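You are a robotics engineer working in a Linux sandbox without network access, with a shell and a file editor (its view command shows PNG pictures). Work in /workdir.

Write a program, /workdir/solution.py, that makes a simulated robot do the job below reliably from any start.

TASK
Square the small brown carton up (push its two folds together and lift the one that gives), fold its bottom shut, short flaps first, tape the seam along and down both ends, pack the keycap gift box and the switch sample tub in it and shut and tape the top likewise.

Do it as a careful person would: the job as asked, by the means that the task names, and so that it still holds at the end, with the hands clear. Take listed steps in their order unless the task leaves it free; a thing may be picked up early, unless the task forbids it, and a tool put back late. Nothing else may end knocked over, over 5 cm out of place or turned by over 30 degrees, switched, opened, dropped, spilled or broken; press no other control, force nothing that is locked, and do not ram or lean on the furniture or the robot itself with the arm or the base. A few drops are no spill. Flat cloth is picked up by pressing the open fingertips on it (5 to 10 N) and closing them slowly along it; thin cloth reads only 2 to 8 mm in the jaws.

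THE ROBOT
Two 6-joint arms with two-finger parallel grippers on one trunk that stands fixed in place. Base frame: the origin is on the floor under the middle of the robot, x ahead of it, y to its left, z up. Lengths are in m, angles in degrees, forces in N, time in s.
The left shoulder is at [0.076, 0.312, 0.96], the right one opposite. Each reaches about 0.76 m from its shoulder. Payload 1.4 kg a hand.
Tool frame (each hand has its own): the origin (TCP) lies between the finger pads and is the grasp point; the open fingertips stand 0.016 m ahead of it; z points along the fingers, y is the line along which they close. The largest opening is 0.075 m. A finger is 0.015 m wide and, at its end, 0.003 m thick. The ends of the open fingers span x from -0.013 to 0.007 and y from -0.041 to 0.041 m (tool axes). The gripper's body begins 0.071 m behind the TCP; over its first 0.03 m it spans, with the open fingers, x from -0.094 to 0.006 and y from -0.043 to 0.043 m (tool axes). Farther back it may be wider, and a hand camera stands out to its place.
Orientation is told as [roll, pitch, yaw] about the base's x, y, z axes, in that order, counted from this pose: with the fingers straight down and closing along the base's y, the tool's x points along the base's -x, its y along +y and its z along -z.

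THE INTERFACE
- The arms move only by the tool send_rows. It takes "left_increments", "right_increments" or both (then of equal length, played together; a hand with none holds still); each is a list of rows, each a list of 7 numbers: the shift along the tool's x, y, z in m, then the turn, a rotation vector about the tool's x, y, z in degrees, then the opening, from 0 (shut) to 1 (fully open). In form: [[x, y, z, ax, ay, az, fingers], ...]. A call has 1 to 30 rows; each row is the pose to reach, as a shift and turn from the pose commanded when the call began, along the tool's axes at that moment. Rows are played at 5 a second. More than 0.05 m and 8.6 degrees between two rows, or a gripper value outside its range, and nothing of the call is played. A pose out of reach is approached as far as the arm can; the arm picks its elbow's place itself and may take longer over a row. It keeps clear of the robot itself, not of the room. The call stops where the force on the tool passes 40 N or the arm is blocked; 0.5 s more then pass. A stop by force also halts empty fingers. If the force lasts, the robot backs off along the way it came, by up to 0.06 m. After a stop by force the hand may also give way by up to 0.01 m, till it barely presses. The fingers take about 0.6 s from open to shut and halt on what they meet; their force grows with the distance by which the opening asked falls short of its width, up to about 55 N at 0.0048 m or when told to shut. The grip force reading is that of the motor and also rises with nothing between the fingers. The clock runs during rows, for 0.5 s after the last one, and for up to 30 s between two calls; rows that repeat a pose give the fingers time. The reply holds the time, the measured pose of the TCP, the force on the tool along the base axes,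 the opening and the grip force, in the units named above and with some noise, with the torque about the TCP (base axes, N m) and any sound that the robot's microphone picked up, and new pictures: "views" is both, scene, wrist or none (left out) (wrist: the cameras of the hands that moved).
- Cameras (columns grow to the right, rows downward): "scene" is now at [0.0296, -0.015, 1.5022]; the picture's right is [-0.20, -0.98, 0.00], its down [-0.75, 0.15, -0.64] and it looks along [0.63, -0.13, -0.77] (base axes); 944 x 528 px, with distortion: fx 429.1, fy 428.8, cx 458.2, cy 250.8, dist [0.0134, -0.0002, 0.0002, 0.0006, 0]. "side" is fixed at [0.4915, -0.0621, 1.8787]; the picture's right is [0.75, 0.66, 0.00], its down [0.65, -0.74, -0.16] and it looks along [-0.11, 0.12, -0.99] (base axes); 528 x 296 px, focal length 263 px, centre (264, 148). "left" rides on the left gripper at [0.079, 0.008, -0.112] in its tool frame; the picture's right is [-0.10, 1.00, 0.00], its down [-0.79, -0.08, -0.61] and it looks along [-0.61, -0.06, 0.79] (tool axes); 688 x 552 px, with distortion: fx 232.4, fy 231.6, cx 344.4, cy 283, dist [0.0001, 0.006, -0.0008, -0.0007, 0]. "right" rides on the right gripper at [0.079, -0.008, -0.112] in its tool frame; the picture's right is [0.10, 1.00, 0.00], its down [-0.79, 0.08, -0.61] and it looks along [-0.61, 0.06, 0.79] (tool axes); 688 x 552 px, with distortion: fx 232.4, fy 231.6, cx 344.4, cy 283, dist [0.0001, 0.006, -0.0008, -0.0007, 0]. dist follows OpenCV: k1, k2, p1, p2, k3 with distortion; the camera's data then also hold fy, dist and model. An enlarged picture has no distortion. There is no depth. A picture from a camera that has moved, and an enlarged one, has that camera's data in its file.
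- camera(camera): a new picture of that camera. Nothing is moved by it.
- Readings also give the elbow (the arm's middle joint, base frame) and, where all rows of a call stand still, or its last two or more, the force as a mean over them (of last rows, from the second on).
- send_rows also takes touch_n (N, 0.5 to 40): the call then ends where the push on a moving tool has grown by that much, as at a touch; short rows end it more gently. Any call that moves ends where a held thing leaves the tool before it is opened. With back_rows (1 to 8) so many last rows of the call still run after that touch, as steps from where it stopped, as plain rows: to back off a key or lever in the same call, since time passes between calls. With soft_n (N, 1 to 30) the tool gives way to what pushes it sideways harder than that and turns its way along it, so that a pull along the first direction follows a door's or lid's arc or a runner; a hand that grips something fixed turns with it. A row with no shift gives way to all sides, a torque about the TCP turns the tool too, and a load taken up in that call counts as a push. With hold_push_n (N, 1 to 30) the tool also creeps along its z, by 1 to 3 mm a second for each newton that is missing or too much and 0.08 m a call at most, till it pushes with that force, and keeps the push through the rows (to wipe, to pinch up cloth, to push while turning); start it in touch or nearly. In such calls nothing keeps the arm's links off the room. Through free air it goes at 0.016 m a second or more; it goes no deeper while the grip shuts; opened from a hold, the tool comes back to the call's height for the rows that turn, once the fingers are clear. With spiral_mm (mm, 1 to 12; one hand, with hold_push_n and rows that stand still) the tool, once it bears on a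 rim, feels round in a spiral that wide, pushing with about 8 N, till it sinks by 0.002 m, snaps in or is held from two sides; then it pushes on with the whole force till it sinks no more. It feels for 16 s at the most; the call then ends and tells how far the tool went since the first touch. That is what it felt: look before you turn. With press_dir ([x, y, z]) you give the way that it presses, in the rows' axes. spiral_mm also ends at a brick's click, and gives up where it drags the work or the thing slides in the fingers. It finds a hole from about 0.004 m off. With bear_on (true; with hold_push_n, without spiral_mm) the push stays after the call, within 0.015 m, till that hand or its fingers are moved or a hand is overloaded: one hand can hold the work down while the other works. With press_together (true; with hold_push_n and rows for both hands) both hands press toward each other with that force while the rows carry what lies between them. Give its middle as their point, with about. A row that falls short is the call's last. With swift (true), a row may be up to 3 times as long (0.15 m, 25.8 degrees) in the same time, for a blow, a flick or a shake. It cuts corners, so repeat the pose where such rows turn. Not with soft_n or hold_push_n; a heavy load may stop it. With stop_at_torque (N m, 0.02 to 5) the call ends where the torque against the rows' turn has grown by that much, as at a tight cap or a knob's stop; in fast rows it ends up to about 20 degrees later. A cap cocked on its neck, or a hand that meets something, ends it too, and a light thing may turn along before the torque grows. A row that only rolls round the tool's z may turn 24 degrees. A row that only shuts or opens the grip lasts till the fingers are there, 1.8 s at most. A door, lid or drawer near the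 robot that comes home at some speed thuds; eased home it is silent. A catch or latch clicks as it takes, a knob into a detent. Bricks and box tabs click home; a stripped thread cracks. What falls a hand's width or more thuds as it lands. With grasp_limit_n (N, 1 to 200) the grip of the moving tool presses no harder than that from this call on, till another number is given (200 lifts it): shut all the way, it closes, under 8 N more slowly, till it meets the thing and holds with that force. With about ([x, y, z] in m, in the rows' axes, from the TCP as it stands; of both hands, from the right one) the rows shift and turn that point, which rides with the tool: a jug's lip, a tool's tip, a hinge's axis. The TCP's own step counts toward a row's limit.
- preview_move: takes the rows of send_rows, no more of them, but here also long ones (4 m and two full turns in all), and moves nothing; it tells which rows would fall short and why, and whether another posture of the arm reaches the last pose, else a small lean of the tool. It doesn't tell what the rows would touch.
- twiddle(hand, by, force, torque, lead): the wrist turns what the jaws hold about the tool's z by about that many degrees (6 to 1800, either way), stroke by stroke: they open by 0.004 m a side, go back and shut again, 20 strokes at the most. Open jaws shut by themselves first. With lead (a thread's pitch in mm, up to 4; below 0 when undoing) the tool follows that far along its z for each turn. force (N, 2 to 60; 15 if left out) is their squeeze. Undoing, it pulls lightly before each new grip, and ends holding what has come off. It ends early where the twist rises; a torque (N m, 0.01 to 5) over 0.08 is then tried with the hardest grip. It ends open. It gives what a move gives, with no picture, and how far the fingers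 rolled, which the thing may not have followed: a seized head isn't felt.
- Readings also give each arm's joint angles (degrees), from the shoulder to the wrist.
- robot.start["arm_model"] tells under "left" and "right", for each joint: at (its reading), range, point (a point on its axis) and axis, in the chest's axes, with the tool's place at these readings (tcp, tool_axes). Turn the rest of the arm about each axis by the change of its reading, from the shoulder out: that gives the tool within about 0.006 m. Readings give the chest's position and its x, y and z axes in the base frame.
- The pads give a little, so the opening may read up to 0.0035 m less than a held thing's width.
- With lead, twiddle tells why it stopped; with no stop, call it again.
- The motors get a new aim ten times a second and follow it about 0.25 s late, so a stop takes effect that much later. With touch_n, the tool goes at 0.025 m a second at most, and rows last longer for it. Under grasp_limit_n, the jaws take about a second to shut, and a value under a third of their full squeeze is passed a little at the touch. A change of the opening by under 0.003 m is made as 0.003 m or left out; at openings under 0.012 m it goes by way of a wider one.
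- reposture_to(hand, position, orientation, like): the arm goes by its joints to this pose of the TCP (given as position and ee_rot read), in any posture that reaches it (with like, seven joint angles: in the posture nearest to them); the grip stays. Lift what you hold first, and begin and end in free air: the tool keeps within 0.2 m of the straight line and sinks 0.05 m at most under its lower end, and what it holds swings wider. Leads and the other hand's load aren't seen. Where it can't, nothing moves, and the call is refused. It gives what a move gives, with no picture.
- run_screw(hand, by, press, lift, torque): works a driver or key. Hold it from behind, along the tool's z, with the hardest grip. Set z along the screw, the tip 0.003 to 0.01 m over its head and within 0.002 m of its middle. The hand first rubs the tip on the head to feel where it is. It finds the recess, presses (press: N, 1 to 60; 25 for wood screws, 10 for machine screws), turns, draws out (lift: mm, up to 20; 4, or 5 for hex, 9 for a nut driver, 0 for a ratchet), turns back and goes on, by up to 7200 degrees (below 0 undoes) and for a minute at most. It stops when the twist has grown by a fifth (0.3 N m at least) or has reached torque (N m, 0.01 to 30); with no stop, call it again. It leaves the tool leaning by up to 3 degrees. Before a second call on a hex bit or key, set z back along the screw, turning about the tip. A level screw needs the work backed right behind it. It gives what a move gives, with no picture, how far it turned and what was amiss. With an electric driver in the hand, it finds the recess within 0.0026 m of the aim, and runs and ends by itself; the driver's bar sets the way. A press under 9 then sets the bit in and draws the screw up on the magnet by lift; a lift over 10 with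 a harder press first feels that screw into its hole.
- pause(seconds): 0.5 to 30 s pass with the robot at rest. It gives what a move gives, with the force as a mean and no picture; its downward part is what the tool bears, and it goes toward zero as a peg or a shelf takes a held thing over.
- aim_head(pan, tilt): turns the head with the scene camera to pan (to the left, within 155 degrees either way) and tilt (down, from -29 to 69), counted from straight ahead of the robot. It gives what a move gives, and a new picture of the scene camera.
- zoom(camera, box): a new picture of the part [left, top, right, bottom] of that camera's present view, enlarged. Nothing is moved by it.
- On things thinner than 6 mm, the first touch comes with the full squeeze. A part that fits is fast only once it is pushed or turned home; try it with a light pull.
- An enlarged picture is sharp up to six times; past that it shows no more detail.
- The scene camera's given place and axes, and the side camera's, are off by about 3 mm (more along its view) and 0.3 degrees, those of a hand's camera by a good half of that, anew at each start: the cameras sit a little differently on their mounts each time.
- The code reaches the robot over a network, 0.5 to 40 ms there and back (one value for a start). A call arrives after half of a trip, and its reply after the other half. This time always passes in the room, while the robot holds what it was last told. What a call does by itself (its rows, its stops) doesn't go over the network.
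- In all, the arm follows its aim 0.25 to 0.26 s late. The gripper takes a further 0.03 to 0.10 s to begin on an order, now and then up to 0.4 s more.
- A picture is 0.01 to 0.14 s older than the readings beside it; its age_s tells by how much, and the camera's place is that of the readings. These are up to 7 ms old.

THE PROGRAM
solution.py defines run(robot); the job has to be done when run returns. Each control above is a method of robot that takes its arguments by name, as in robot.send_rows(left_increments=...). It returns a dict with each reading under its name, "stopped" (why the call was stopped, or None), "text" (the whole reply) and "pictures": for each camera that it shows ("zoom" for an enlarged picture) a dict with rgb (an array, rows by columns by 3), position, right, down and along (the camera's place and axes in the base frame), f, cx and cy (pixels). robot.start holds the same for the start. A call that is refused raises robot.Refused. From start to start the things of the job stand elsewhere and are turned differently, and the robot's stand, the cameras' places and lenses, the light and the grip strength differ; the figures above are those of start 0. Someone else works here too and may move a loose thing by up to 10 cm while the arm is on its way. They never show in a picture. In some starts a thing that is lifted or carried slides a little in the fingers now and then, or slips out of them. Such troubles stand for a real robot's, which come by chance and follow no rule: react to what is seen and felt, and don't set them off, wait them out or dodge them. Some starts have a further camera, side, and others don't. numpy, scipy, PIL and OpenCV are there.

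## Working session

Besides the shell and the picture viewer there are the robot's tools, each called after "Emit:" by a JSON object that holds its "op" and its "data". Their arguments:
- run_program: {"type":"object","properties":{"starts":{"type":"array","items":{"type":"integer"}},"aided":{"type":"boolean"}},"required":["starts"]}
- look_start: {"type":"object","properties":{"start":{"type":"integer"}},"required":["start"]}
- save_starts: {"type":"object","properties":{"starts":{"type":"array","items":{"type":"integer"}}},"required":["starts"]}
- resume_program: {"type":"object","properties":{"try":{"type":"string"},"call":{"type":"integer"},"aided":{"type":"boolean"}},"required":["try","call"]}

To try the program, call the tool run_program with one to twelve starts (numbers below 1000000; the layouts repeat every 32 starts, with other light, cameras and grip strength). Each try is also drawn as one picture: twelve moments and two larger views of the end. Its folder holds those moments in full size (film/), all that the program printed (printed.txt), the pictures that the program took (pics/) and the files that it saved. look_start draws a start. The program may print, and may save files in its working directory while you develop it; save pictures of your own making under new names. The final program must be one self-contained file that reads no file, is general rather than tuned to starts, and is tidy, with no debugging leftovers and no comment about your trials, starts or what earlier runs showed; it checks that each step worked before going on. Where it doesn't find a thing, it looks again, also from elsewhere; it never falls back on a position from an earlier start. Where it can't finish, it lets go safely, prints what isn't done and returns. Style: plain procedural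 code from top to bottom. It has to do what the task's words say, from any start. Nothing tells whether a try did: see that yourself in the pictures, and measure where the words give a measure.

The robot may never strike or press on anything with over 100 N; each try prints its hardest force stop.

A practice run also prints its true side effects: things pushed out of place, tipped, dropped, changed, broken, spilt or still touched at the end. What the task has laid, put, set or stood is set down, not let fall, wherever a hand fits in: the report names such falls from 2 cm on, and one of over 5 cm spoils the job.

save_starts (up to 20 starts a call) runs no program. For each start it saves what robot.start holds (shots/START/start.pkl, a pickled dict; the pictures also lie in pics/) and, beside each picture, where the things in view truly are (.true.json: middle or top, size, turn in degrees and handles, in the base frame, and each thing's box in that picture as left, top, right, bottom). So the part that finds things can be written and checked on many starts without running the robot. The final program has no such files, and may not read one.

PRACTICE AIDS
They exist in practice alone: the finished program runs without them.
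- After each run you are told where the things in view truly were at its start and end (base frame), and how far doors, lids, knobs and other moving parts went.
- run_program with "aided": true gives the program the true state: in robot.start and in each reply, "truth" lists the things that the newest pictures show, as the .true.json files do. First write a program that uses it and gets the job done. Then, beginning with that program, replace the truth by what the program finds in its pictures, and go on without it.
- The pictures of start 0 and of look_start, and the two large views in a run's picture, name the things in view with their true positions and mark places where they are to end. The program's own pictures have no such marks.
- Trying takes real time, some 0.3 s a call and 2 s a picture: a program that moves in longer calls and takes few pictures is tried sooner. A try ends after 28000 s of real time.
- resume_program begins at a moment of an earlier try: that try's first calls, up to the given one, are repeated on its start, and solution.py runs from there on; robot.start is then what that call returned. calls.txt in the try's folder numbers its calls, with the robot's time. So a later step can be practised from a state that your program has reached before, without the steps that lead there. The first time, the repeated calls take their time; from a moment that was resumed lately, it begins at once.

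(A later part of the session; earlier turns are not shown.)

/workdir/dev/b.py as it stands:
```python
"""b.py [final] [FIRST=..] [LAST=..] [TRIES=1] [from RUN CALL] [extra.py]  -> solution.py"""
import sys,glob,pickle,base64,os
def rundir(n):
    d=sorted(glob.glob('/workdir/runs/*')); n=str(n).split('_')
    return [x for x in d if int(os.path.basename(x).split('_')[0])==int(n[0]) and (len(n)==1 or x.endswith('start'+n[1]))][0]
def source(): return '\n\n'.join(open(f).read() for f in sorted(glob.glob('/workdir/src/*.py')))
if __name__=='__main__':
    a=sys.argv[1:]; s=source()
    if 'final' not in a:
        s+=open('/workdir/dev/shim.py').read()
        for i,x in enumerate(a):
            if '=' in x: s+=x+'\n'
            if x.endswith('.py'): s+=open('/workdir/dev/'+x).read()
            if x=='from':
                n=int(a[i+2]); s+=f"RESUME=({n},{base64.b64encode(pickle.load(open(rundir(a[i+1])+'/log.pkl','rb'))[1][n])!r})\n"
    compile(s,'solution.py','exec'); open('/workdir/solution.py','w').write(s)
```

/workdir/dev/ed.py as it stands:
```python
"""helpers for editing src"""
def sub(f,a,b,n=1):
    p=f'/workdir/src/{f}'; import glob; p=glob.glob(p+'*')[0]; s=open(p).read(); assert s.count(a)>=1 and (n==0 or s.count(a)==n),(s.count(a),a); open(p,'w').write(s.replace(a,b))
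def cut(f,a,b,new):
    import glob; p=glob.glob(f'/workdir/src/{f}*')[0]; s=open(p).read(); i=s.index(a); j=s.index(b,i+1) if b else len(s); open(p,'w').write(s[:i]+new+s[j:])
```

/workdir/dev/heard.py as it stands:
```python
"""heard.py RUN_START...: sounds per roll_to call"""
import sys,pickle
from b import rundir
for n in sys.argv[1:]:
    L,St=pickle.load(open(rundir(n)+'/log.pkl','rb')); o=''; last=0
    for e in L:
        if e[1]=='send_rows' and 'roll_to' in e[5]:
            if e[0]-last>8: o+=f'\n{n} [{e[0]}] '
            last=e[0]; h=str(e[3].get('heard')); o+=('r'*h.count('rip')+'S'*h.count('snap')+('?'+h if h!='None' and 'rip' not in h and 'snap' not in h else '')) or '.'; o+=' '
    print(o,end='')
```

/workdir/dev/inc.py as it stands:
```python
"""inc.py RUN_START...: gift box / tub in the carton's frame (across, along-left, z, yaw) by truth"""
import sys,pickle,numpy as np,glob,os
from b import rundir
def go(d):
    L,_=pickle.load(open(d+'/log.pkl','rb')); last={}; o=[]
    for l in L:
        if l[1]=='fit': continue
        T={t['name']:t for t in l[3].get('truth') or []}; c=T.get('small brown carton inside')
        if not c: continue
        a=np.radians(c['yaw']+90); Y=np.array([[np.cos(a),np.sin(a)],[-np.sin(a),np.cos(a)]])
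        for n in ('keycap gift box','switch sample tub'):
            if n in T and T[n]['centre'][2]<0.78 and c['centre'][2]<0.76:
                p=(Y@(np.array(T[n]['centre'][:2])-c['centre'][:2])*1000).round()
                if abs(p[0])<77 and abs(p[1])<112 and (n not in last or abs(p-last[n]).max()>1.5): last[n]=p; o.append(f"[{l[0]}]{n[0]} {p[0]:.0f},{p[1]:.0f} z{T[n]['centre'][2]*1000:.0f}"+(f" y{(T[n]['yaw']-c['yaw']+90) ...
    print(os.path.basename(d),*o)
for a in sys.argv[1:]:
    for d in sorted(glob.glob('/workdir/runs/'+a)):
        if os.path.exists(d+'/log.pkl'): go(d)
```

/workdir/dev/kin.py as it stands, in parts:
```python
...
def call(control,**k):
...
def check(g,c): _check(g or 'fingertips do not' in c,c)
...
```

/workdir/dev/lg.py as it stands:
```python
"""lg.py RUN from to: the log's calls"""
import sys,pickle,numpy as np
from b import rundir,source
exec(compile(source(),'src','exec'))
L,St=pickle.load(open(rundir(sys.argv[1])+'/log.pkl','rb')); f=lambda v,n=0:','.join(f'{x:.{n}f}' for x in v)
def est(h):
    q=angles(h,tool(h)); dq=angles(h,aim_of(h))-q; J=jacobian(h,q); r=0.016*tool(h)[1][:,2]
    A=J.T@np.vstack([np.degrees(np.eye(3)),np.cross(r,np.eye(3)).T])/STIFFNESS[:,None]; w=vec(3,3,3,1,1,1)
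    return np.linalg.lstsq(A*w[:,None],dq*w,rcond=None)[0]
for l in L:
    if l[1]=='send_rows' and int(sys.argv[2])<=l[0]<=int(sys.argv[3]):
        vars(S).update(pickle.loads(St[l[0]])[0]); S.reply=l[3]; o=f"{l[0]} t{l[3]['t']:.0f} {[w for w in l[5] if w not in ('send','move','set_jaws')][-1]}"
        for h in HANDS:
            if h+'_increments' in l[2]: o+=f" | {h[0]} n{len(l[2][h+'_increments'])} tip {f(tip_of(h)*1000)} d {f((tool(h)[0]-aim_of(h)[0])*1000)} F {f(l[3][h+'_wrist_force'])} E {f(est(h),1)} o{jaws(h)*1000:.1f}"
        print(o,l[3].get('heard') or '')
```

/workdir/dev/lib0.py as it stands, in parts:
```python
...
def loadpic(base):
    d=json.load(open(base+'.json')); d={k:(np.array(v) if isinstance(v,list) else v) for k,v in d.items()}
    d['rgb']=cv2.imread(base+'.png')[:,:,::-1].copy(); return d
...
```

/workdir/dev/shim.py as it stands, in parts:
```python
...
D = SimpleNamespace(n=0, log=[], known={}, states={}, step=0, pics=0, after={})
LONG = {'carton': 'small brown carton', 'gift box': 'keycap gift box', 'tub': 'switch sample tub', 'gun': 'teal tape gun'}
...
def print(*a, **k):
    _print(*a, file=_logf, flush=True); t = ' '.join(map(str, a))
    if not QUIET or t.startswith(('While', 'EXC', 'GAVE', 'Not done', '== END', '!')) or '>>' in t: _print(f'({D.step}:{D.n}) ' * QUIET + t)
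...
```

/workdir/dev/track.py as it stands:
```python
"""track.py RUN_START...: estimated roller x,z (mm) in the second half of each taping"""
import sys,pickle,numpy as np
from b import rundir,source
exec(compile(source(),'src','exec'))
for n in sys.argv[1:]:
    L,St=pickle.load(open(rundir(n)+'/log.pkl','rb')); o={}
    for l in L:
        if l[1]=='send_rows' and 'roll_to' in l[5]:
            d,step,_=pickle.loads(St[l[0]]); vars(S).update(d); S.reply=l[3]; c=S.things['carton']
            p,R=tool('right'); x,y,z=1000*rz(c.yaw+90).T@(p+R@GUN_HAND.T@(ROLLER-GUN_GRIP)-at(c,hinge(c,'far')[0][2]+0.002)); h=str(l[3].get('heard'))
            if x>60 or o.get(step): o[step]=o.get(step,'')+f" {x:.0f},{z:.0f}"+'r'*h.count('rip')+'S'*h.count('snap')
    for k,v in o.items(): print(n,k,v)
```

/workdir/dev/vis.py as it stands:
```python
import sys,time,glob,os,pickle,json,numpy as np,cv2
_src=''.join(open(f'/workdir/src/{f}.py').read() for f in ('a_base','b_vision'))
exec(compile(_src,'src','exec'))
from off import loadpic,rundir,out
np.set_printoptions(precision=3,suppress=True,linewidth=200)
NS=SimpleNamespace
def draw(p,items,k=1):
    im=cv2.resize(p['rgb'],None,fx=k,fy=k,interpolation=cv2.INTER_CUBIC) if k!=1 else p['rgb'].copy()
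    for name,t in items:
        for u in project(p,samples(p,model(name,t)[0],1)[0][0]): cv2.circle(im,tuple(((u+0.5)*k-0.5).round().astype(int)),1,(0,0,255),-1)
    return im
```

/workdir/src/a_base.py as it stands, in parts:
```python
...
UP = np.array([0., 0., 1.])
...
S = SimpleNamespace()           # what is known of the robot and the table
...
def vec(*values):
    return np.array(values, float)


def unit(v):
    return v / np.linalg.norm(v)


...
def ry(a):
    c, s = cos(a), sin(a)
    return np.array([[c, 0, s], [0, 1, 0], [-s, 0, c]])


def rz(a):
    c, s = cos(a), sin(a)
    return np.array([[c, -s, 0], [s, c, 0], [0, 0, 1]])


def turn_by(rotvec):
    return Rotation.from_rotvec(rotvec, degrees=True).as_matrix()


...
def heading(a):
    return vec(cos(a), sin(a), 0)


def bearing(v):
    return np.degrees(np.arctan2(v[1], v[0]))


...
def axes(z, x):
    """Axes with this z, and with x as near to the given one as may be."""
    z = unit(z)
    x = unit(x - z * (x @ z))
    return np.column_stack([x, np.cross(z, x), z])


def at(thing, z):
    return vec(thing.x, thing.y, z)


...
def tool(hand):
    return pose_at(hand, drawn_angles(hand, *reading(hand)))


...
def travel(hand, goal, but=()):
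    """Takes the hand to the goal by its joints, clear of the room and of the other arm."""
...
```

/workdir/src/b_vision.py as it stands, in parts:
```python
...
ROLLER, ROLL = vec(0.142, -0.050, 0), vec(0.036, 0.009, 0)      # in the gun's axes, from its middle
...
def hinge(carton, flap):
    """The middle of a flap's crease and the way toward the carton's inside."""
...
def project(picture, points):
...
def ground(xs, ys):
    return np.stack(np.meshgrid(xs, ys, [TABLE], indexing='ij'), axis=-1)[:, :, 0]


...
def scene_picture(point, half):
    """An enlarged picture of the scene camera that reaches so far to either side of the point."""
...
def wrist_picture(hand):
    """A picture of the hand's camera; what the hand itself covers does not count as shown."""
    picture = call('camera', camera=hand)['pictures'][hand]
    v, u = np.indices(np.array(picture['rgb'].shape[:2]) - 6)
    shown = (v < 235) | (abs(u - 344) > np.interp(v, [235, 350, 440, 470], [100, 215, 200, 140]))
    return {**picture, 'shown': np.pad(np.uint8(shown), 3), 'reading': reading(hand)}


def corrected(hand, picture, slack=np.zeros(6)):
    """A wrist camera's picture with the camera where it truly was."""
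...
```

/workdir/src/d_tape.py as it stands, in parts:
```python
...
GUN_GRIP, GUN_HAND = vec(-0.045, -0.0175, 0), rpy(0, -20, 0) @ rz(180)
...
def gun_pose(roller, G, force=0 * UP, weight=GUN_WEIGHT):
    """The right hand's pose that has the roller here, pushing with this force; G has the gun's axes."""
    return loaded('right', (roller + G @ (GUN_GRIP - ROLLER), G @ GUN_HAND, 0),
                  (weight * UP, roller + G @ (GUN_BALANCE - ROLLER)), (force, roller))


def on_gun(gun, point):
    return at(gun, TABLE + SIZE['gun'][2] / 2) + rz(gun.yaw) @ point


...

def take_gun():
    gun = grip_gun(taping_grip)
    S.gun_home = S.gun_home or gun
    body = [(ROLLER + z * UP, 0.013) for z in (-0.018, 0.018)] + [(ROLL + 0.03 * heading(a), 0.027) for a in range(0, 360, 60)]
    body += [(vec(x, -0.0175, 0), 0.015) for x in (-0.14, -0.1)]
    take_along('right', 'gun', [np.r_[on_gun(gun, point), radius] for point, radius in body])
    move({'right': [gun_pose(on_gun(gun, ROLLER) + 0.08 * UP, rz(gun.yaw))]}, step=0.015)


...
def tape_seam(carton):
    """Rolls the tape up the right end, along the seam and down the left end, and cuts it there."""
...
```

```bash
cd /workdir/dev; python3 track.py 89_55 89_49 89_52 89_54 | cut -c1-330; python3 lg.py 89_47 246 281 | cut -c1-150; sed -n '/== 14/,/== 15/p' ../runs/089_start55/log.txt | cut -c1-90
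```

```text
89_55 7  72,10r 91,10r 107,9r 112,10 125,-1 120,-5 116,-7r 116,-29r 116,-48r 116,-57 118,-57S 140,-62
89_55 14  71,10r 90,10r 108,9r 110,12 116,10 126,4 126,-6 126,-9 123,-10r 123,-30r 123,-48 123,-59 123,-68 119,-73 125,-71 128,-69 137,-63 160,-85 -139,23 -138,-53 -120,-57r -120,-24rS -124,-10 -119,13 -100,12 -89,10r -46,10rr -2,10r 43,11rr 73,10rr 91,10r 105,10r 110,12 125,5 127,-3r 127,-10 122,-10 122,-31r 122,-48r 122,-56rSS
89_49 7  72,10r 91,10r 108,10r 109,11 126,1 122,-4 119,-6r 119,-29r 120,-47r 119,-58S 120,-56 141,-60
89_49 14  72,11rr 91,10r 106,10r 112,12 117,10 127,4 128,-8 128,-10 123,-8r 123,-29r 123,-48r 122,-57rSS 124,-56 141,-58
89_52 7  72,10r 91,10r 106,10r 110,11 126,-0 120,-5 117,-5r 118,-28r 118,-49r 117,-57 119,-56S 141,-63
89_52 14  71,11r 90,10r 106,11r 110,12 129,1 129,-9 124,-7r 124,-28r 125,-48r 124,-56rSS 126,-57 142,-59
89_54 7  73,10r 90,10r 106,9r 110,11 126,-1 122,-6 118,-7r 118,-29r 118,-47r 117,-58 118,-57S 140,-61
89_54 14  72,10r 91,10r 106,10r 110,12 124,2 124,-4 119,-7r 118,-30r 119,-49r 118,-56rSS 121,-57 140,-59
246 t501 travel | r n30 tip 603,-176,1164 d -5,0,-17 F -3,-0,-8 E 0.1,-0.3,3.4 o21.8 
247 t502 travel | r n4 tip 600,-183,1138 d -8,-2,-14 F 7,-2,-0 E 3.2,2.1,1.3 o21.8 
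248 t503 roll_to | r n3 tip 609,-189,1126 d -7,-3,-14 F 2,0,-1 E 2.2,1.9,1.8 o21.8 
249 t507 roll_to | r n14 tip 618,-195,1047 d -6,-3,-14 F 1,-0,-4 E 1.6,1.5,2.1 o21.8 
250 t509 roll_to | r n8 tip 610,-190,1042 d 24,-20,-3 F 12,-4,-3 E -7.0,3.3,1.9 o21.8 
251 t511 roll_to | r n7 tip 609,-189,1077 d 22,-20,-5 F -1,-3,-7 E -6.3,3.8,2.5 o21.8 rip
252 t512 roll_to | r n6 tip 614,-188,1091 d 2,-7,-11 F -2,-1,-7 E -0.9,1.6,2.6 o21.8 
253 t514 roll_to | r n5 tip 611,-187,1115 d -4,-2,-13 F -5,1,-7 E 0.5,0.4,2.9 o21.8 
254 t515 roll_to | r n4 tip 594,-176,1112 d -4,-3,-13 F 5,-1,-1 E 0.9,0.4,2.7 o21.8 
255 t517 roll_to | r n5 tip 585,-167,1110 d 3,1,5 F 3,-1,4 E -0.1,-0.4,-0.9 o21.8 rip
256 t519 roll_to | r n9 tip 547,-139,1111 d 4,-0,6 F 4,-1,3 E -0.2,0.1,-1.2 o21.8 rip, rip
257 t521 roll_to | r n8 tip 512,-112,1112 d 4,0,7 F 4,-1,4 E -0.2,0.1,-1.5 o21.8 rip
258 t524 tape_seam | l n12 tip 405,-49,955 d 1,-0,0 F 3,-2,1 E -0.1,0.2,0.3 o22.3 
259 t527 travel | l n11 tip 455,-18,947 d -3,-1,3 F -0,-0,0 E 0.1,-0.3,-0.7 o0.0 
260 t529 tape_seam | l n9 tip 455,-12,919 d -2,-16,41 F 0,3,22 E 0.5,-4.4,-16.0 o0.0 
261 t533 roll_to | r n16 tip 439,-57,1113 d 6,2,12 F 1,-2,4 E -1.1,-0.2,-1.5 o21.8 rip
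262 t537 roll_to | r n16 tip 368,-4,1094 d 7,-2,10 F 3,2,5 E -2.9,-0.4,-1.2 o21.8 rip
263 t539 roll_to | r n11 tip 323,33,1072 d 3,-3,6 F -1,-0,4 E 1.1,2.2,-1.6 o21.8 rip
264 t541 roll_to | r n4 tip 309,44,1068 d 3,-6,5 F 0,-2,1 E 3.4,3.8,-2.2 o21.8 rip
265 t542 roll_to | r n3 tip 308,52,1069 d -3,-1,-11 F -0,-0,-5 E 0.7,-0.2,2.2 o21.8 
266 t543 roll_to | r n3 tip 298,54,1060 d -3,-2,-13 F 1,0,-3 E 3.1,0.9,2.4 o21.8 
267 t544 roll_to | r n2 tip 298,54,1055 d -5,3,-12 F -0,-0,-2 E 4.1,0.3,2.1 o21.8 
268 t545 roll_to | r n3 tip 301,51,1055 d -11,15,-10 F -4,6,-3 E 5.4,-3.4,2.0 o21.8 
269 t546 roll_to | r n4 tip 300,51,1032 d -12,15,-9 F -5,4,-2 E 8.9,-1.5,0.7 o21.8 
270 t548 roll_to | r n4 tip 301,53,1014 d -10,17,-9 F -5,3,-2 E 2.3,-5.3,3.1 o21.8 
271 t548 roll_to | r n2 tip 300,52,1003 d -11,17,-9 F -3,4,-1 E 4.5,-4.2,2.4 o21.8 
272 t549 roll_to | r n2 tip 299,52,995 d -11,16,-7 F -3,3,-3 E 7.5,-2.5,1.3 o21.8 
273 t551 roll_to | r n5 tip 319,36,999 d -11,13,-10 F -6,4,-3 E 4.9,-3.2,1.9 o21.8 
274 t552 roll_to | r n4 tip 333,30,1012 d -13,16,-7 F -7,5,-3 E 4.8,-3.8,1.2 o21.8 
275 t554 roll_to | r n4 tip 343,21,1025 d -16,20,-2 F -8,5,-1 E 10.0,-1.4,-1.6 o21.8 
276 t555 roll_to | r n5 tip 358,5,1035 d -16,22,3 F -7,6,4 E 7.6,-3.4,-1.2 o21.8 
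277 t557 roll_to | r n7 tip 332,4,1011 d -7,2,-7 F 1,3,-3 E 4.9,1.9,-0.8 o21.8 snap
278 t560 tape_seam | r n11 tip 304,22,1122 d -4,-2,-14 F -1,-3,-7 E 2.2,0.9,1.9 o21.8 
279 t562 tape_seam | l n10 tip 457,-16,966 d -1,2,-3 F 2,0,-1 E -0.2,0.3,0.4 o0.0 
281 t566 back_away | l n3 tip 461,8,986 d -0,-0,-2 F -3,-1,-0 E -0.6,1.5,0.9 o0.0 
== 14 [429] t837 shutting and taping the top
[430] gun 456,-404 y42 v1.00 e.86 c.89 T 459,-404,769 y43
[431] carton 439,-132 y44 n-0 f1 v1.00 e.68 c.71 T 436,-127,792 y44 t90 Kbf=90 fbf=90 lbf=
[433] carton 438,-132 y45 v.23 e.64 c.62 T 436,-127,792 y44 t90 Kbf=90 fbf=90 lbf=90 rbf=9
[439] carton 443,-131 y44 n16 f1 v1.00 e.73 c.74 T 440,-126,792 y44 t90 Kbf=90 fbf=90 lbf=
[441] carton 443,-131 y44 v.93 e.72 c.72 T 440,-126,792 y44 t90 Kbf=90 fbf=90 lbf=90 rbf=9
[447] carton 443,-134 y44 n16 f18 v1.00 e.71 c.72 T 440,-129,792 y44 t90 Kbf=90 fbf=90 lbf
[450] carton 443,-134 y44 v.92 e.66 c.67 T 440,-129,792 y44 t90 Kbf=90 fbf=90 lbf=90 rbf=9
[462] carton 443,-134 y44 f43 n38 v1.00 e.70 c.69 T 440,-129,792 y44 t90 Kbf=90 fbf=90 lbf
[464] carton 445,-136 y44 v.57 e.76 c.75 T 440,-129,792 y44 t90 Kbf=90 fbf=90 lbf=90 rbf=9
[467] carton 446,-137 y43 v.60 e.70 c.69 T 441,-129,792 y44 t90 Kbf=90 fbf=90 lbf=90 rbf=9
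[468] gun 456,-403 y42 v1.00 e.86 c.91 T 459,-404,769 y43
[470] w gun 456,-408 y47 v.45 e.62 c.36 T 459,-404,769 y43
While shutting and taping the top: the tape was not cut.
[523] gun 456,-403 y42 v1.00 e.86 c.90 T 459,-403,769 y42
[524] carton 453,-141 y47 v1.00 e.61 c.56 T 451,-136,792 y47 t90 Kbf=90 fbf=90 lbf=90 rbf=
[526] carton 458,-144 y46 v.66 e.66 c.56 T 451,-136,792 y47 t90 Kbf=90 fbf=90 lbf=90 rbf=9
[529] carton 463,-146 y46 v.57 e.68 c.56 T 456,-137,792 y46 t90 Kbf=90 fbf=90 lbf=90 rbf=9
[530] gun 455,-403 y42 v1.00 e.88 c.90 T 459,-403,769 y42
[532] w gun 461,-409 y50 v.44 e.62 c.36 T 459,-403,769 y42
[574] carton 460,-145 y47 v1.00 e.62 c.57 T 459,-140,792 y47 t90 Kbf=90 fbf=90 lbf=90 rbf=
[576] carton 461,-145 y47 v1.00 e.63 c.56 T 459,-140,792 y47 t90 Kbf=90 fbf=90 lbf=90 rbf=
== 15 [583] t1156 putting the tape gun back
```

```bash
cd /workdir/dev; cat xt.py; python3 - <<'E'
import pickle
L,_=pickle.load(open('/workdir/runs/089_start47/log.pkl','rb'))
for l in L:
    if l[1]!='fit' and l[0]==240: print([t for t in l[3]['truth'] if 'gun' in t['name']])
E
python3 heard.py 89_47 89_49 89_51 89_52 89_53 89_54 87_4 87_8 87_10 87_11 87_13 | cut -c1-100; grep -n "true" st5.py | head
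```

```text
def BODY():
    S.tape='begun'; let_go()
[{'name': 'teal tape gun', 'centre': [0.477, -0.54, 0.769], 'size': [0.307, 0.125, 0.058], 'yaw': 30.0, 'tilt': 0, 'foot_top_z': [0.74, 0.798], 'handles': [[0.404, -0.601, 0.769]]}]

89_47 [248] . . . r . . . r rr r r r r r . . . . . . . . . . . . S 
89_47 [338] . . . r r . . r rr r rrr r r r . . . r r r . S . 
89_49 [234] . . . r . . . r r r rrr r r r . . . r r r S . . 
89_49 [452] . . r rS . . . r rr r rr rr r r . . . . . r r r rSS . . 
89_51 [233] . . . r . . . r r r rr r r r . . . . r r r S . . 
89_51 [450] . . r rS r . . r rr r rrr r r r . . . r r r rSS . . 
89_52 [242] . . . r . . . r rr r rr r r r . . . r r r . S . 
89_52 [450] . . r rS . . . r r rr rrr r r r . . . r r r rSS . . 
89_53 [241] . . . r r . . r rr rr rr r r r . . . r r r S . . 
89_53 [446] . . r rS r . . r rr r rrr r r r . . . r r r rSS . . 
89_54 [243] . . . r r . . r r r rr r r r . . . r r r . S . 
89_54 [450] . . r rS . . . r rr r rrr r r r . . . r r r rSS . . 
87_4 [276] . . . r . . . r r r rrr r r r . . . r r r . S . 
87_4 [482] . . r rS . . . r rr r rr rr r r . . . r r r rSS . . 
87_8 [233] . . . r . . r . rr r rr r r r . . . r r r S . . 
87_8 [431] . . r rS r . . r rr r rr rr r r . . . . r r r rSS . . 
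87_10 [224] . . r r r . . r r r rr r r r . . r . r r . S . 
87_10 [421] . . rrS rS r . . r r r rrr r r r . . . . r r r rSS . . 
87_11 [238] . . . r . . . r rr r rr r r r . . . r r r S . . 
87_11 [436] . . rrrrSSS rS r . . r rr r rrr r r r . . . r r r rSS . . 
87_13 [237] . . . r . . . r rr r rr r r r . . . r r r . S . 
87_13 [436] . . r rS r . . r rr r rr rr r r . . . r r r rSS . . 
4:    r,u=trueroller(); p,R=meas('right'); n=(R@RB.T)[:,2]; n=unit(n-u*(u@n)); Gm=np.column_stack([u,np.cross(n,u),n])
```

```bash
cd /workdir/dev; cat > xg.py <<'E'
_move = move
def move(ways, **k):
    _move(ways, **k)
    f = traceback.extract_stack()[-2]
    if f.name != 'roll_to': return
    h = str(S.reply.get('heard')); c = S.things['carton']; p, R = tool('right'); Q = rz(c.yaw + 90); top = at(c, hinge(c, 'far')[0][2] + 0.002)
    G = R @ GUN_HAND.T; roller = p + G @ (ROLLER - GUN_GRIP)
    if D.n < PEEK: return
    call('camera', camera='scene'); g, t = D.known[LONG['gun']], D.known[LONG['carton']]
    Y = rz(t['yaw'] + 90); Y = Y if Y[:, 0] @ heading(c.yaw) > 0 else Y @ rz(180)
    s = -1 if c.sealed else 1; mid = np.array(t['centre']) + s * 0.0768 * Y[:, 0] - 0.0033 * Y[:, 1]; mid[2] = top[2]; Qt = Y @ rz(90)
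    ce, ha = np.array(g['centre']), np.array(g['handles'][0]); a = unit(vec(0.094, 0.017, 0)); u0, u1 = G @ a, unit(ce - ha)
    Gt = turn_by(np.degrees(np.cross(u0, u1))) @ G; rt = ce + Gt @ ROLLER
    f = lambda v: ','.join(f'{x*1000:.0f}' for x in v)
    print(f"! [{D.n}] read {f(Q.T @ (roller - top))} true {f(Qt.T @ (rt - mid))} lean {np.degrees(np.arcsin((Qt.T @ Gt)[1, 0])):.1f} t{g['tilt']} y{g['yaw']:.0f} carton {f(mid[:2])} y{bearing(Y[:, 0]):.0f}", 'r' * h.count('rip') + 'S' * h.count('snap'), '' if g['n'] == D.n else 'stale')
PEEK = 0
def BODY():
    tape_seam(S.things['carton'])
E
python3 b.py QUIET=1 LAST=-1 from 89_47 245 xg.py; python3 lg.py 89_47 243 245
```

```text
243 t491 grip_gun | r n5 tip 450,-579,755 d 1,1,1 F -2,4,1 E 0.0,-0.2,-0.1 o45.2 
244 t492 shut_on | r n1 tip 451,-579,754 d 1,1,0 F -2,0,2 E -0.1,-0.1,0.1 o21.8 
245 t494 take_gun | r n7 tip 450,-580,833 d -8,-3,-11 F -3,3,-4 E 0.3,0.7,5.2 o21.8 
```

Emit:
{"op": "resume_program", "data": {"try": "089_start47", "call": 245, "aided": true}}

```text
start 47: the program ran to its end; ended at 563 s after 61 calls; force stops 0; side effects: parcel gun is still touched; picture: runs/090_start47/film.png
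truly, at the start (base frame, m): small brown carton middle [0.528, -0.202, 0.742], turned -98.0 degrees; keycap gift box middle [0.555, 0.028, 0.758], turned 103.0 degrees; small brown carton inside top [0.484, -0.196, 0.818], turned -98.0 degrees; switch sample tub middle [0.497, 0.143, 0.761], turned -79.0 degrees; small brown carton back bottom flap middle [0.42, -0.338, 0.751], turned to 0.0 degrees (shut 90.0, open 0.0); small brown carton front bottom flap middle [0.44, -0.19, 0.742], turned to 0.0 degrees (shut 90.0, open 0.0); small brown carton left bottom flap middle [0.449, -0.156, 0.748], turned to 0.0 degrees (shut 90.0, open 0.0); small brown carton back wall middle [0.508, -0.35, 0.751], turned to 178.0 degrees (shut 90.0, open 0.0); folded green t-shirt middle [0.536, 0.414, 0.77], turned -89.0 degrees; folded green t-shirt middle [0.533, 0.405, 0.75], turned -91.0 degrees; small brown carton left wall middle [0.533, -0.167, 0.748], turned to 2.0 degrees (shut 90.0, open 0.0); small brown carton back top flap middle [0.596, -0.363, 0.751], turned to 0.0 degrees (shut 90.0, open 0.0); small brown carton front top flap middle [0.616, -0.214, 0.742], turned to 0.0 degrees (shut 90.0, open 0.0); small brown carton left top flap middle [0.617, -0.179, 0.748], turned to 0.0 degrees (shut 90.0, open 0.0)
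truly, at the end (base frame, m): small brown carton middle [0.459, -0.168, 0.866], turned -29.0 degrees; keycap gift box middle [0.439, 0.268, 0.758], turned -180.0 degrees; small brown carton inside top [0.496, -0.101, 0.911], turned -29.0 degrees; switch sample tub middle [0.564, 0.267, 0.761], turned -32.0 degrees; teal tape gun middle [0.319, -0.008, 1.095], turned -28.0 degrees; small brown carton left bottom flap middle [0.434, -0.068, 0.911], turned to 93.1 degrees (shut 90.0, open 0.0); small brown carton back bottom flap middle [0.521, -0.07, 0.917], turned to 90.3 degrees (shut 90.0, open 0.0); small brown carton left wall middle [0.402, -0.048, 0.866], turned to 87.4 degrees (shut 90.0, open 0.0); small brown carton back wall middle [0.539, -0.037, 0.866], turned to 92.6 degrees (shut 90.0, open 0.0); small brown carton front bottom flap middle [0.478, -0.135, 0.917], turned to 90.4 degrees (shut 90.0, open 0.0); small brown carton left top flap middle [0.402, -0.048, 0.782], turned to 0.0 degrees (shut 90.0, open 0.0); small brown carton back top flap middle [0.539, -0.037, 0.778], turned to 0.5 degrees (shut 90.0, open 0.0); small brown carton front top flap middle [0.459, -0.168, 0.778], turned to 0.2 degrees (shut 90.0, open 0.0)
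truly, parts that move: small brown carton back bottom flap turns from 90 (shut) to 0 (open) degrees: 0 at the start, -9.2 to 90.4 on the way, 90.3 at the end; small brown carton front bottom flap turns from 90 (shut) to 0 (open) degrees: 0 at the start, -1 to 90.4 on the way, 90.4 at the end; small brown carton left bottom flap turns from 90 (shut) to 0 (open) degrees: 0 at the start, 0 to 154.5 on the way, 93.1 at the end; small brown carton back wall turns from 90 (shut) to 0 (open) degrees: 178 at the start, 45 to 178 on the way, 92.6 at the end; small brown carton left wall turns from 90 (shut) to 0 (open) degrees: 2 at the start, 2 to 135 on the way, 87.4 at the end; small brown carton back top flap turns from 90 (shut) to 0 (open) degrees: 0 at the start, -5.9 to 1 on the way, 0.5 at the end; small brown carton front top flap turns from 90 (shut) to 0 (open) degrees: 0 at the start, -0.1 to 7.4 on the way, 0.2 at the end; small brown carton left top flap turns from 90 (shut) to 0 (open) degrees: 0 at the start, 0 to 0 on the way, 0 at the end
(0:249) ! [249] read -137,1,24 true -134,-7,25 lean -5.2 t95 y6 carton 481,-104 y53  
(0:251) ! [251] read -139,-1,-55 true -137,-8,-54 lean -4.7 t95 y26 carton 481,-104 y53  
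(0:253) ! [253] read -121,2,-58 true -128,-6,-58 lean -4.8 t95 y41 carton 480,-104 y53  
(0:255) ! [255] read -118,4,-23 true -127,-2,-22 lean -3.6 t94 y47 carton 478,-103 y53 r 
(0:257) ! [257] read -125,-4,-9 true -128,-11,-8 lean -5.2 t95 y38 carton 481,-104 y53  
(0:259) ! [259] read -117,-1,14 true -117,-9,14 lean -4.6 t95 y59 carton 481,-104 y53  
(0:261) ! [261] read -102,-1,12 true -101,-8,11 lean -4.9 t95 y43 carton 481,-104 y53  
(0:263) ! [263] read -91,1,9 true -92,-8,11 lean -5.1 t95 y29 carton 481,-104 y53 r 
(0:265) ! [265] read -45,0,10 true -45,-7,12 lean -4.4 t95 y25 carton 481,-104 y53 rr 
(0:267) ! [267] read -1,-1,10 true -3,-11,12 lean -5.6 t95 y26 carton 481,-104 y53 r 
(0:272) ! [272] read 45,2,10 true 44,-11,12 lean -4.0 t94 y-22 carton 478,-108 y53 rr 
(0:274) ! [274] read 70,3,9 true 69,-10,12 lean -3.4 t93 y-31 carton 478,-108 y53 r 
(0:276) ! [276] read 93,4,9 true 90,-10,12 lean -2.7 t92 y-33 carton 477,-108 y53 r 
(0:278) ! [278] read 107,1,9 true 104,-13,12 lean -2.9 t92 y-33 carton 477,-108 y53 r 
(0:280) ! [280] read 115,-5,7 true 115,-21,8 lean -4.0 t93 y-32 carton 477,-108 y53  
(0:282) ! [282] read 123,0,-1 true 125,-16,-1 lean -3.8 t93 y-32 carton 477,-108 y53  
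(0:284) ! [284] read 122,-1,-5 true 124,-17,-5 lean -4.0 t93 y-32 carton 477,-108 y53  
(0:286) ! [286] read 119,1,-5 true 125,-16,-5 lean -3.7 t94 y-32 carton 478,-109 y53  
(0:288) ! [288] read 120,0,-29 true 125,-17,-29 lean -4.2 t94 y-31 carton 478,-109 y53  
(0:290) ! [290] read 120,-3,-48 true 125,-20,-49 lean -4.1 t94 y-31 carton 478,-109 y53  
(0:292) ! [292] read 121,-0,-58 true 126,-19,-58 lean -4.6 t93 y-31 carton 478,-109 y53  
(0:294) ! [294] read 121,-0,-67 true 125,-18,-66 lean -4.2 t94 y-31 carton 478,-109 y53  
(0:296) ! [296] read 114,0,-74 true 124,-20,-74 lean -2.2 t94 y-31 carton 487,-109 y56  
(0:298) ! [298] read 115,-9,-72 true 131,-31,-72 lean -2.2 t96 y-27 carton 493,-108 y59  
(0:300) ! [300] read 118,-13,-69 true 137,-36,-69 lean -3.7 t98 y-22 carton 498,-106 y61  
(0:302) ! [302] read 125,-22,-63 true 145,-45,-62 lean -7.4 t101 y-12 carton 498,-106 y61  
(0:304) ! [304] read 151,5,-88 true 169,-25,-90 lean -5.1 t98 y-15 carton 497,-109 y61 S 
(0:306) EXC Trouble('no tape was laid on the second end') ['BODY:1805', 'tape_seam:1501', 'check:38']
```

```bash
cd /workdir/dev; cat > x_.py <<'E'
def snap(tag):
    pic = call('camera', camera='right')['pictures']['right']; cv2.imwrite(f'w_{tag}.jpg', pic['rgb'][..., ::-1]); call('camera', camera='scene')
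    g = D.known[LONG['gun']]; p, R = tool('right'); G = R @ GUN_HAND.T; ce, ha = np.array(g['centre']), np.array(g['handles'][0])
    u1 = G.T @ unit(ce - ha); print('!', tag, 'centre off', (1000 * (G.T @ (ce - p) + GUN_GRIP)).round(), 'dip', np.degrees(np.arcsin(u1[2])).round(1), g['tilt'], g['n'] == D.n)
def BODY():
    snap('a'); gun = S.things['gun']
    move({'right': [gun_pose(on_gun(gun, ROLLER) + 0.08 * UP, rz(gun.yaw))]}, step=0.015); snap('b')
    S.held['right'] = 'gun'; carton = S.things['carton']; Q, top = rz(carton.yaw + 90), at(carton, hinge(carton, 'far')[0][2] + 0.002)
    body = [(ROLLER + z * UP, 0.013) for z in (-0.018, 0.018)] + [(ROLL + 0.03 * heading(a), 0.027) for a in range(0, 360, 60)]
    G = Q @ ry(8) @ np.array([[0, -1, 0], [0, 0, 1], [-1, 0, 0]])
    S.load['right'] = [(*(GUN_HAND.T @ (p - GUN_GRIP)), r) for p, r in body]
    travel('right', gun_pose(top + Q @ vec(-0.1375, 0, 0.03), G), but=['gun']); snap('c')
    pic = scene_picture(top + 0.1 * UP, 0.3); cv2.imwrite('w_d.jpg', pic['rgb'][..., ::-1])
E
python3 b.py QUIET=1 LAST=-1 from 89_47 244 x_.py
```

```text
(no output)
```

Emit:
{"op": "resume_program", "data": {"try": "089_start47", "call": 244, "aided": true}}

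```text
start 47: the program ran to its end; ended at 502 s after 10 calls; force stops 0; side effects: parcel carton back bottom is still touched; parcel carton front bottom is still touched; parcel gun is still touched; picture: runs/091_start47/film.png
truly, at the start (base frame, m): small brown carton middle [0.528, -0.202, 0.742], turned -98.0 degrees; keycap gift box middle [0.555, 0.028, 0.758], turned 103.0 degrees; small brown carton inside top [0.484, -0.196, 0.818], turned -98.0 degrees; switch sample tub middle [0.497, 0.143, 0.761], turned -79.0 degrees; small brown carton back bottom flap middle [0.42, -0.338, 0.751], turned to 0.0 degrees (shut 90.0, open 0.0); small brown carton front bottom flap middle [0.44, -0.19, 0.742], turned to 0.0 degrees (shut 90.0, open 0.0); small brown carton left bottom flap middle [0.449, -0.156, 0.748], turned to 0.0 degrees (shut 90.0, open 0.0); small brown carton back wall middle [0.508, -0.35, 0.751], turned to 178.0 degrees (shut 90.0, open 0.0); folded green t-shirt middle [0.536, 0.414, 0.77], turned -89.0 degrees; folded green t-shirt middle [0.533, 0.405, 0.75], turned -91.0 degrees; small brown carton left wall middle [0.533, -0.167, 0.748], turned to 2.0 degrees (shut 90.0, open 0.0); small brown carton back top flap middle [0.596, -0.363, 0.751], turned to 0.0 degrees (shut 90.0, open 0.0); small brown carton front top flap middle [0.616, -0.214, 0.742], turned to 0.0 degrees (shut 90.0, open 0.0); small brown carton left top flap middle [0.617, -0.179, 0.748], turned to 0.0 degrees (shut 90.0, open 0.0)
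truly, at the end (base frame, m): small brown carton middle [0.432, -0.163, 0.866], turned -37.0 degrees; keycap gift box middle [0.439, 0.268, 0.758], turned -180.0 degrees; small brown carton inside top [0.478, -0.102, 0.911], turned -37.0 degrees; switch sample tub middle [0.564, 0.267, 0.761], turned -32.0 degrees; small brown carton left bottom flap middle [0.421, -0.06, 0.911], turned to 93.2 degrees (shut 90.0, open 0.0); teal tape gun middle [0.607, -0.206, 1.102], turned -4.0 degrees; small brown carton left wall middle [0.391, -0.036, 0.866], turned to 87.4 degrees (shut 90.0, open 0.0); small brown carton front bottom flap middle [0.455, -0.133, 0.917], turned to 90.4 degrees (shut 90.0, open 0.0); small brown carton back bottom flap middle [0.506, -0.075, 0.917], turned to 90.4 degrees (shut 90.0, open 0.0); small brown carton back wall middle [0.529, -0.045, 0.866], turned to 92.6 degrees (shut 90.0, open 0.0); small brown carton right bottom flap middle [0.54, -0.147, 0.912], turned to 92.0 degrees (shut 90.0, open 0.0); small brown carton left top flap middle [0.392, -0.036, 0.781], turned to 0.0 degrees (shut 90.0, open 0.0); small brown carton front top flap middle [0.432, -0.163, 0.778], turned to 0.5 degrees (shut 90.0, open 0.0); small brown carton back top flap middle [0.529, -0.045, 0.778], turned to 0.9 degrees (shut 90.0, open 0.0); small brown carton right wall middle [0.57, -0.171, 0.866], turned to 87.4 degrees (shut 90.0, open 0.0); macro pad leaflet middle [0.821, -0.3, 0.873], turned 90.0 degrees
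truly, parts that move: small brown carton back bottom flap turns from 90 (shut) to 0 (open) degrees: 0 at the start, -9.2 to 90.4 on the way, 90.4 at the end; small brown carton front bottom flap turns from 90 (shut) to 0 (open) degrees: 0 at the start, -1 to 90.4 on the way, 90.4 at the end; small brown carton left bottom flap turns from 90 (shut) to 0 (open) degrees: 0 at the start, 0 to 154.5 on the way, 93.2 at the end; small brown carton back wall turns from 90 (shut) to 0 (open) degrees: 178 at the start, 45 to 178 on the way, 92.6 at the end; small brown carton left wall turns from 90 (shut) to 0 (open) degrees: 2 at the start, 2 to 135 on the way, 87.4 at the end; small brown carton back top flap turns from 90 (shut) to 0 (open) degrees: 0 at the start, -4.9 to 1 on the way, 0.9 at the end; small brown carton front top flap turns from 90 (shut) to 0 (open) degrees: 0 at the start, -0.1 to 7.4 on the way, 0.5 at the end; small brown carton left top flap turns from 90 (shut) to 0 (open) degrees: 0 at the start, 0 to 0 on the way, 0 at the end
(0:246) ! a centre off [ 3.  5. -0.] dip 0.2 0 True
(0:249) ! b centre off [ 2.  5. -2.] dip -0.1 0 True
(0:253) ! c centre off [-2. -3.  0.] dip -5.1 96 True
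(1:254) == END [254] t502
```

```bash
cd /workdir/runs/091_start47; ls; python3 - <<'E'
import cv2,numpy as np
ims=[cv2.imread(f'w_{t}.jpg')[0:400,144:544] for t in 'abc']; d=cv2.imread('w_d.jpg'); d=cv2.resize(d,(int(d.shape[1]*400/d.shape[0]),400))
cv2.imwrite('/workdir/tmp/m.jpg',np.vstack([np.hstack(ims),np.pad(d,((0,0),(0,1200-d.shape[1]),(0,0)))]))
E
```

```text
calls.txt
film
film.png
log.pkl
log.txt
pics
printed.txt
solution.py
w_a.jpg
w_b.jpg
w_c.jpg
w_d.jpg
```

View /workdir/tmp/m.jpg

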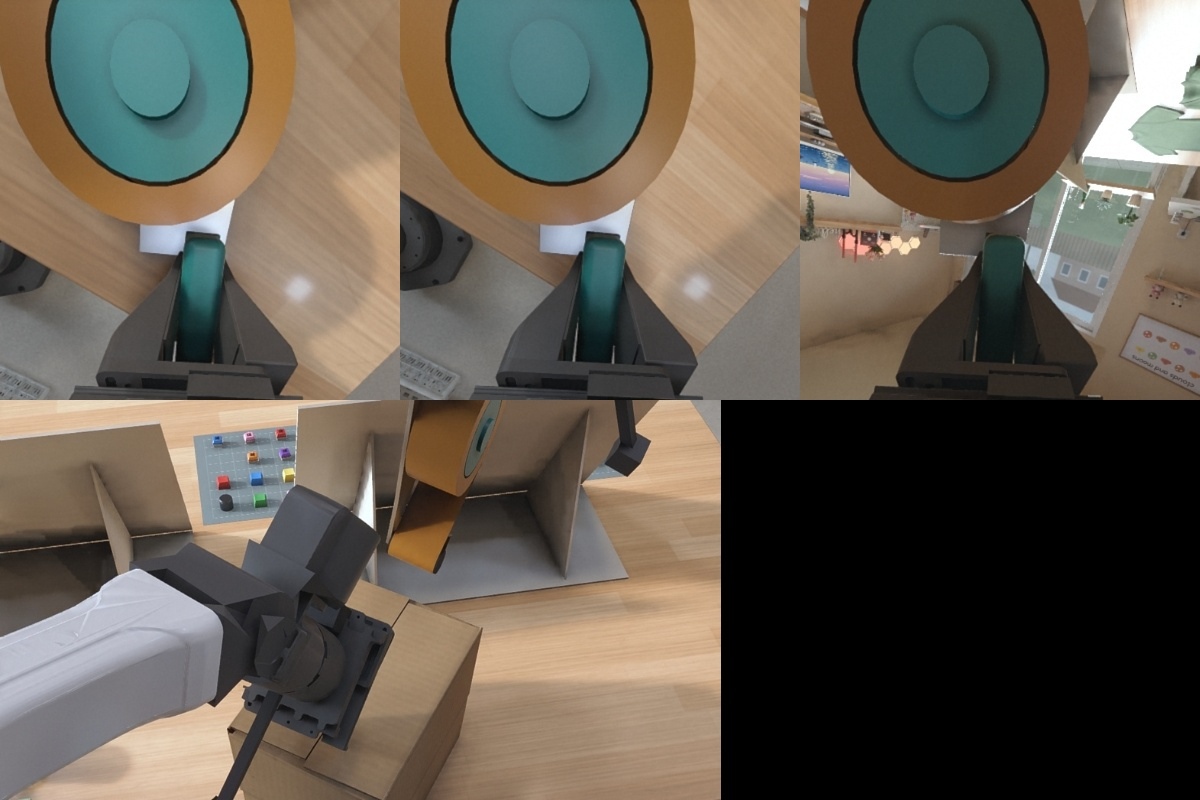

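```bash
cd /workdir/dev
cat > e_.py <<'E'
from ed import *
sub('d_tape','def take_gun():','''def hub_in_hand():
    """How far the right hand's camera sees the hub of the held gun's roll from its proper place, in the gun's axes."""
    picture, (p, R) = corrected('right', wrist_picture('right')), tool('right')
    G = R @ GUN_HAND.T
    hub = p + G @ (ROLL + 0.026 * UP - GUN_GRIP)
    grid = ground(np.arange(-0.06, 0.03, 0.0003), np.arange(-0.05, 0.05, 0.0003)) * vec(1, 1, 0)
    teal = cv2.remap(np.float32(picture['rgb'] @ vec(-1, 1, 0)), np.float32(project(picture, hub + grid @ G.T)), None, cv2.INTER_LINEAR)
    _, patches = cv2.connectedComponents(np.uint8(cv2.GaussianBlur(teal, (0, 0), 1.5) > 0.4 * np.percentile(teal, 75)))
    check(patches[200, 167], 'the tape gun has slipped in the hand')
    least, most = (end(grid[patches == patches[200, 167]], axis=0) for end in (np.min, np.max))
    radius, eye = (most[1] - least[1]) / 2, G.T @ (picture['position'] - hub)
    return eye + 0.0368 / radius * (least + vec(radius, radius, 0) - eye)


def take_gun():''')
E
python3 e_.py; cat > t_.py <<'E'
from vis import *
from b import rundir
d=rundir('91_47'); L,St=pickle.load(open(d+'/log.pkl','rb')); fs=sorted(glob.glob(d+'/pics/*right.png'))[-3:]
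g=hub_in_hand.__globals__
for f,l in zip(fs,[l for l in L if l[1]=='camera' and l[2]['camera']=='right']):
    prev=[x for x in L if x[0]<l[0] and x[1]=='send_rows']; vars(S).update(pickle.loads(St[l[0]])[0]); p=loadpic(f[:-4])
    S.reply=l[3] if 'right_position' in l[3] else prev[-1][3] if prev else [x for x in pickle.load(open(rundir('89_47')+'/log.pkl','rb'))[0] if x[0]==244][0][3]
    g['call']=lambda *a,**k:{'pictures':{'right':p}}
    print(f[-14:],(hub_in_hand()*1000).round(1))
E
python3 t_.py
```

```text
Traceback (most recent call last):
  File "/workdir/dev/t_.py", line 4, in <module>
    g=hub_in_hand.__globals__
      ^^^^^^^^^^^
NameError: name 'hub_in_hand' is not defined
```

```bash
cd /workdir/dev; head -12 vis.py; sed -i "s/^from b import rundir/from b import rundir,source\nexec(compile(source(),'src','exec'))/" t_.py; python3 t_.py
```

```text
import sys,time,glob,os,pickle,json,numpy as np,cv2
_src=''.join(open(f'/workdir/src/{f}.py').read() for f in ('a_base','b_vision'))
exec(compile(_src,'src','exec'))
from off import loadpic,rundir,out
np.set_printoptions(precision=3,suppress=True,linewidth=200)
NS=SimpleNamespace
def draw(p,items,k=1):
    im=cv2.resize(p['rgb'],None,fx=k,fy=k,interpolation=cv2.INTER_CUBIC) if k!=1 else p['rgb'].copy()
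    for name,t in items:
        for u in project(p,samples(p,model(name,t)[0],1)[0][0]): cv2.circle(im,tuple(((u+0.5)*k-0.5).round().astype(int)),1,(0,0,255),-1)
    return im
/285_right.png [ 1.8  0.4 -1. ]
/288_right.png [ 2.   0.3 -0.1]
/292_right.png [ 4.7  1.8 -6.2]
```

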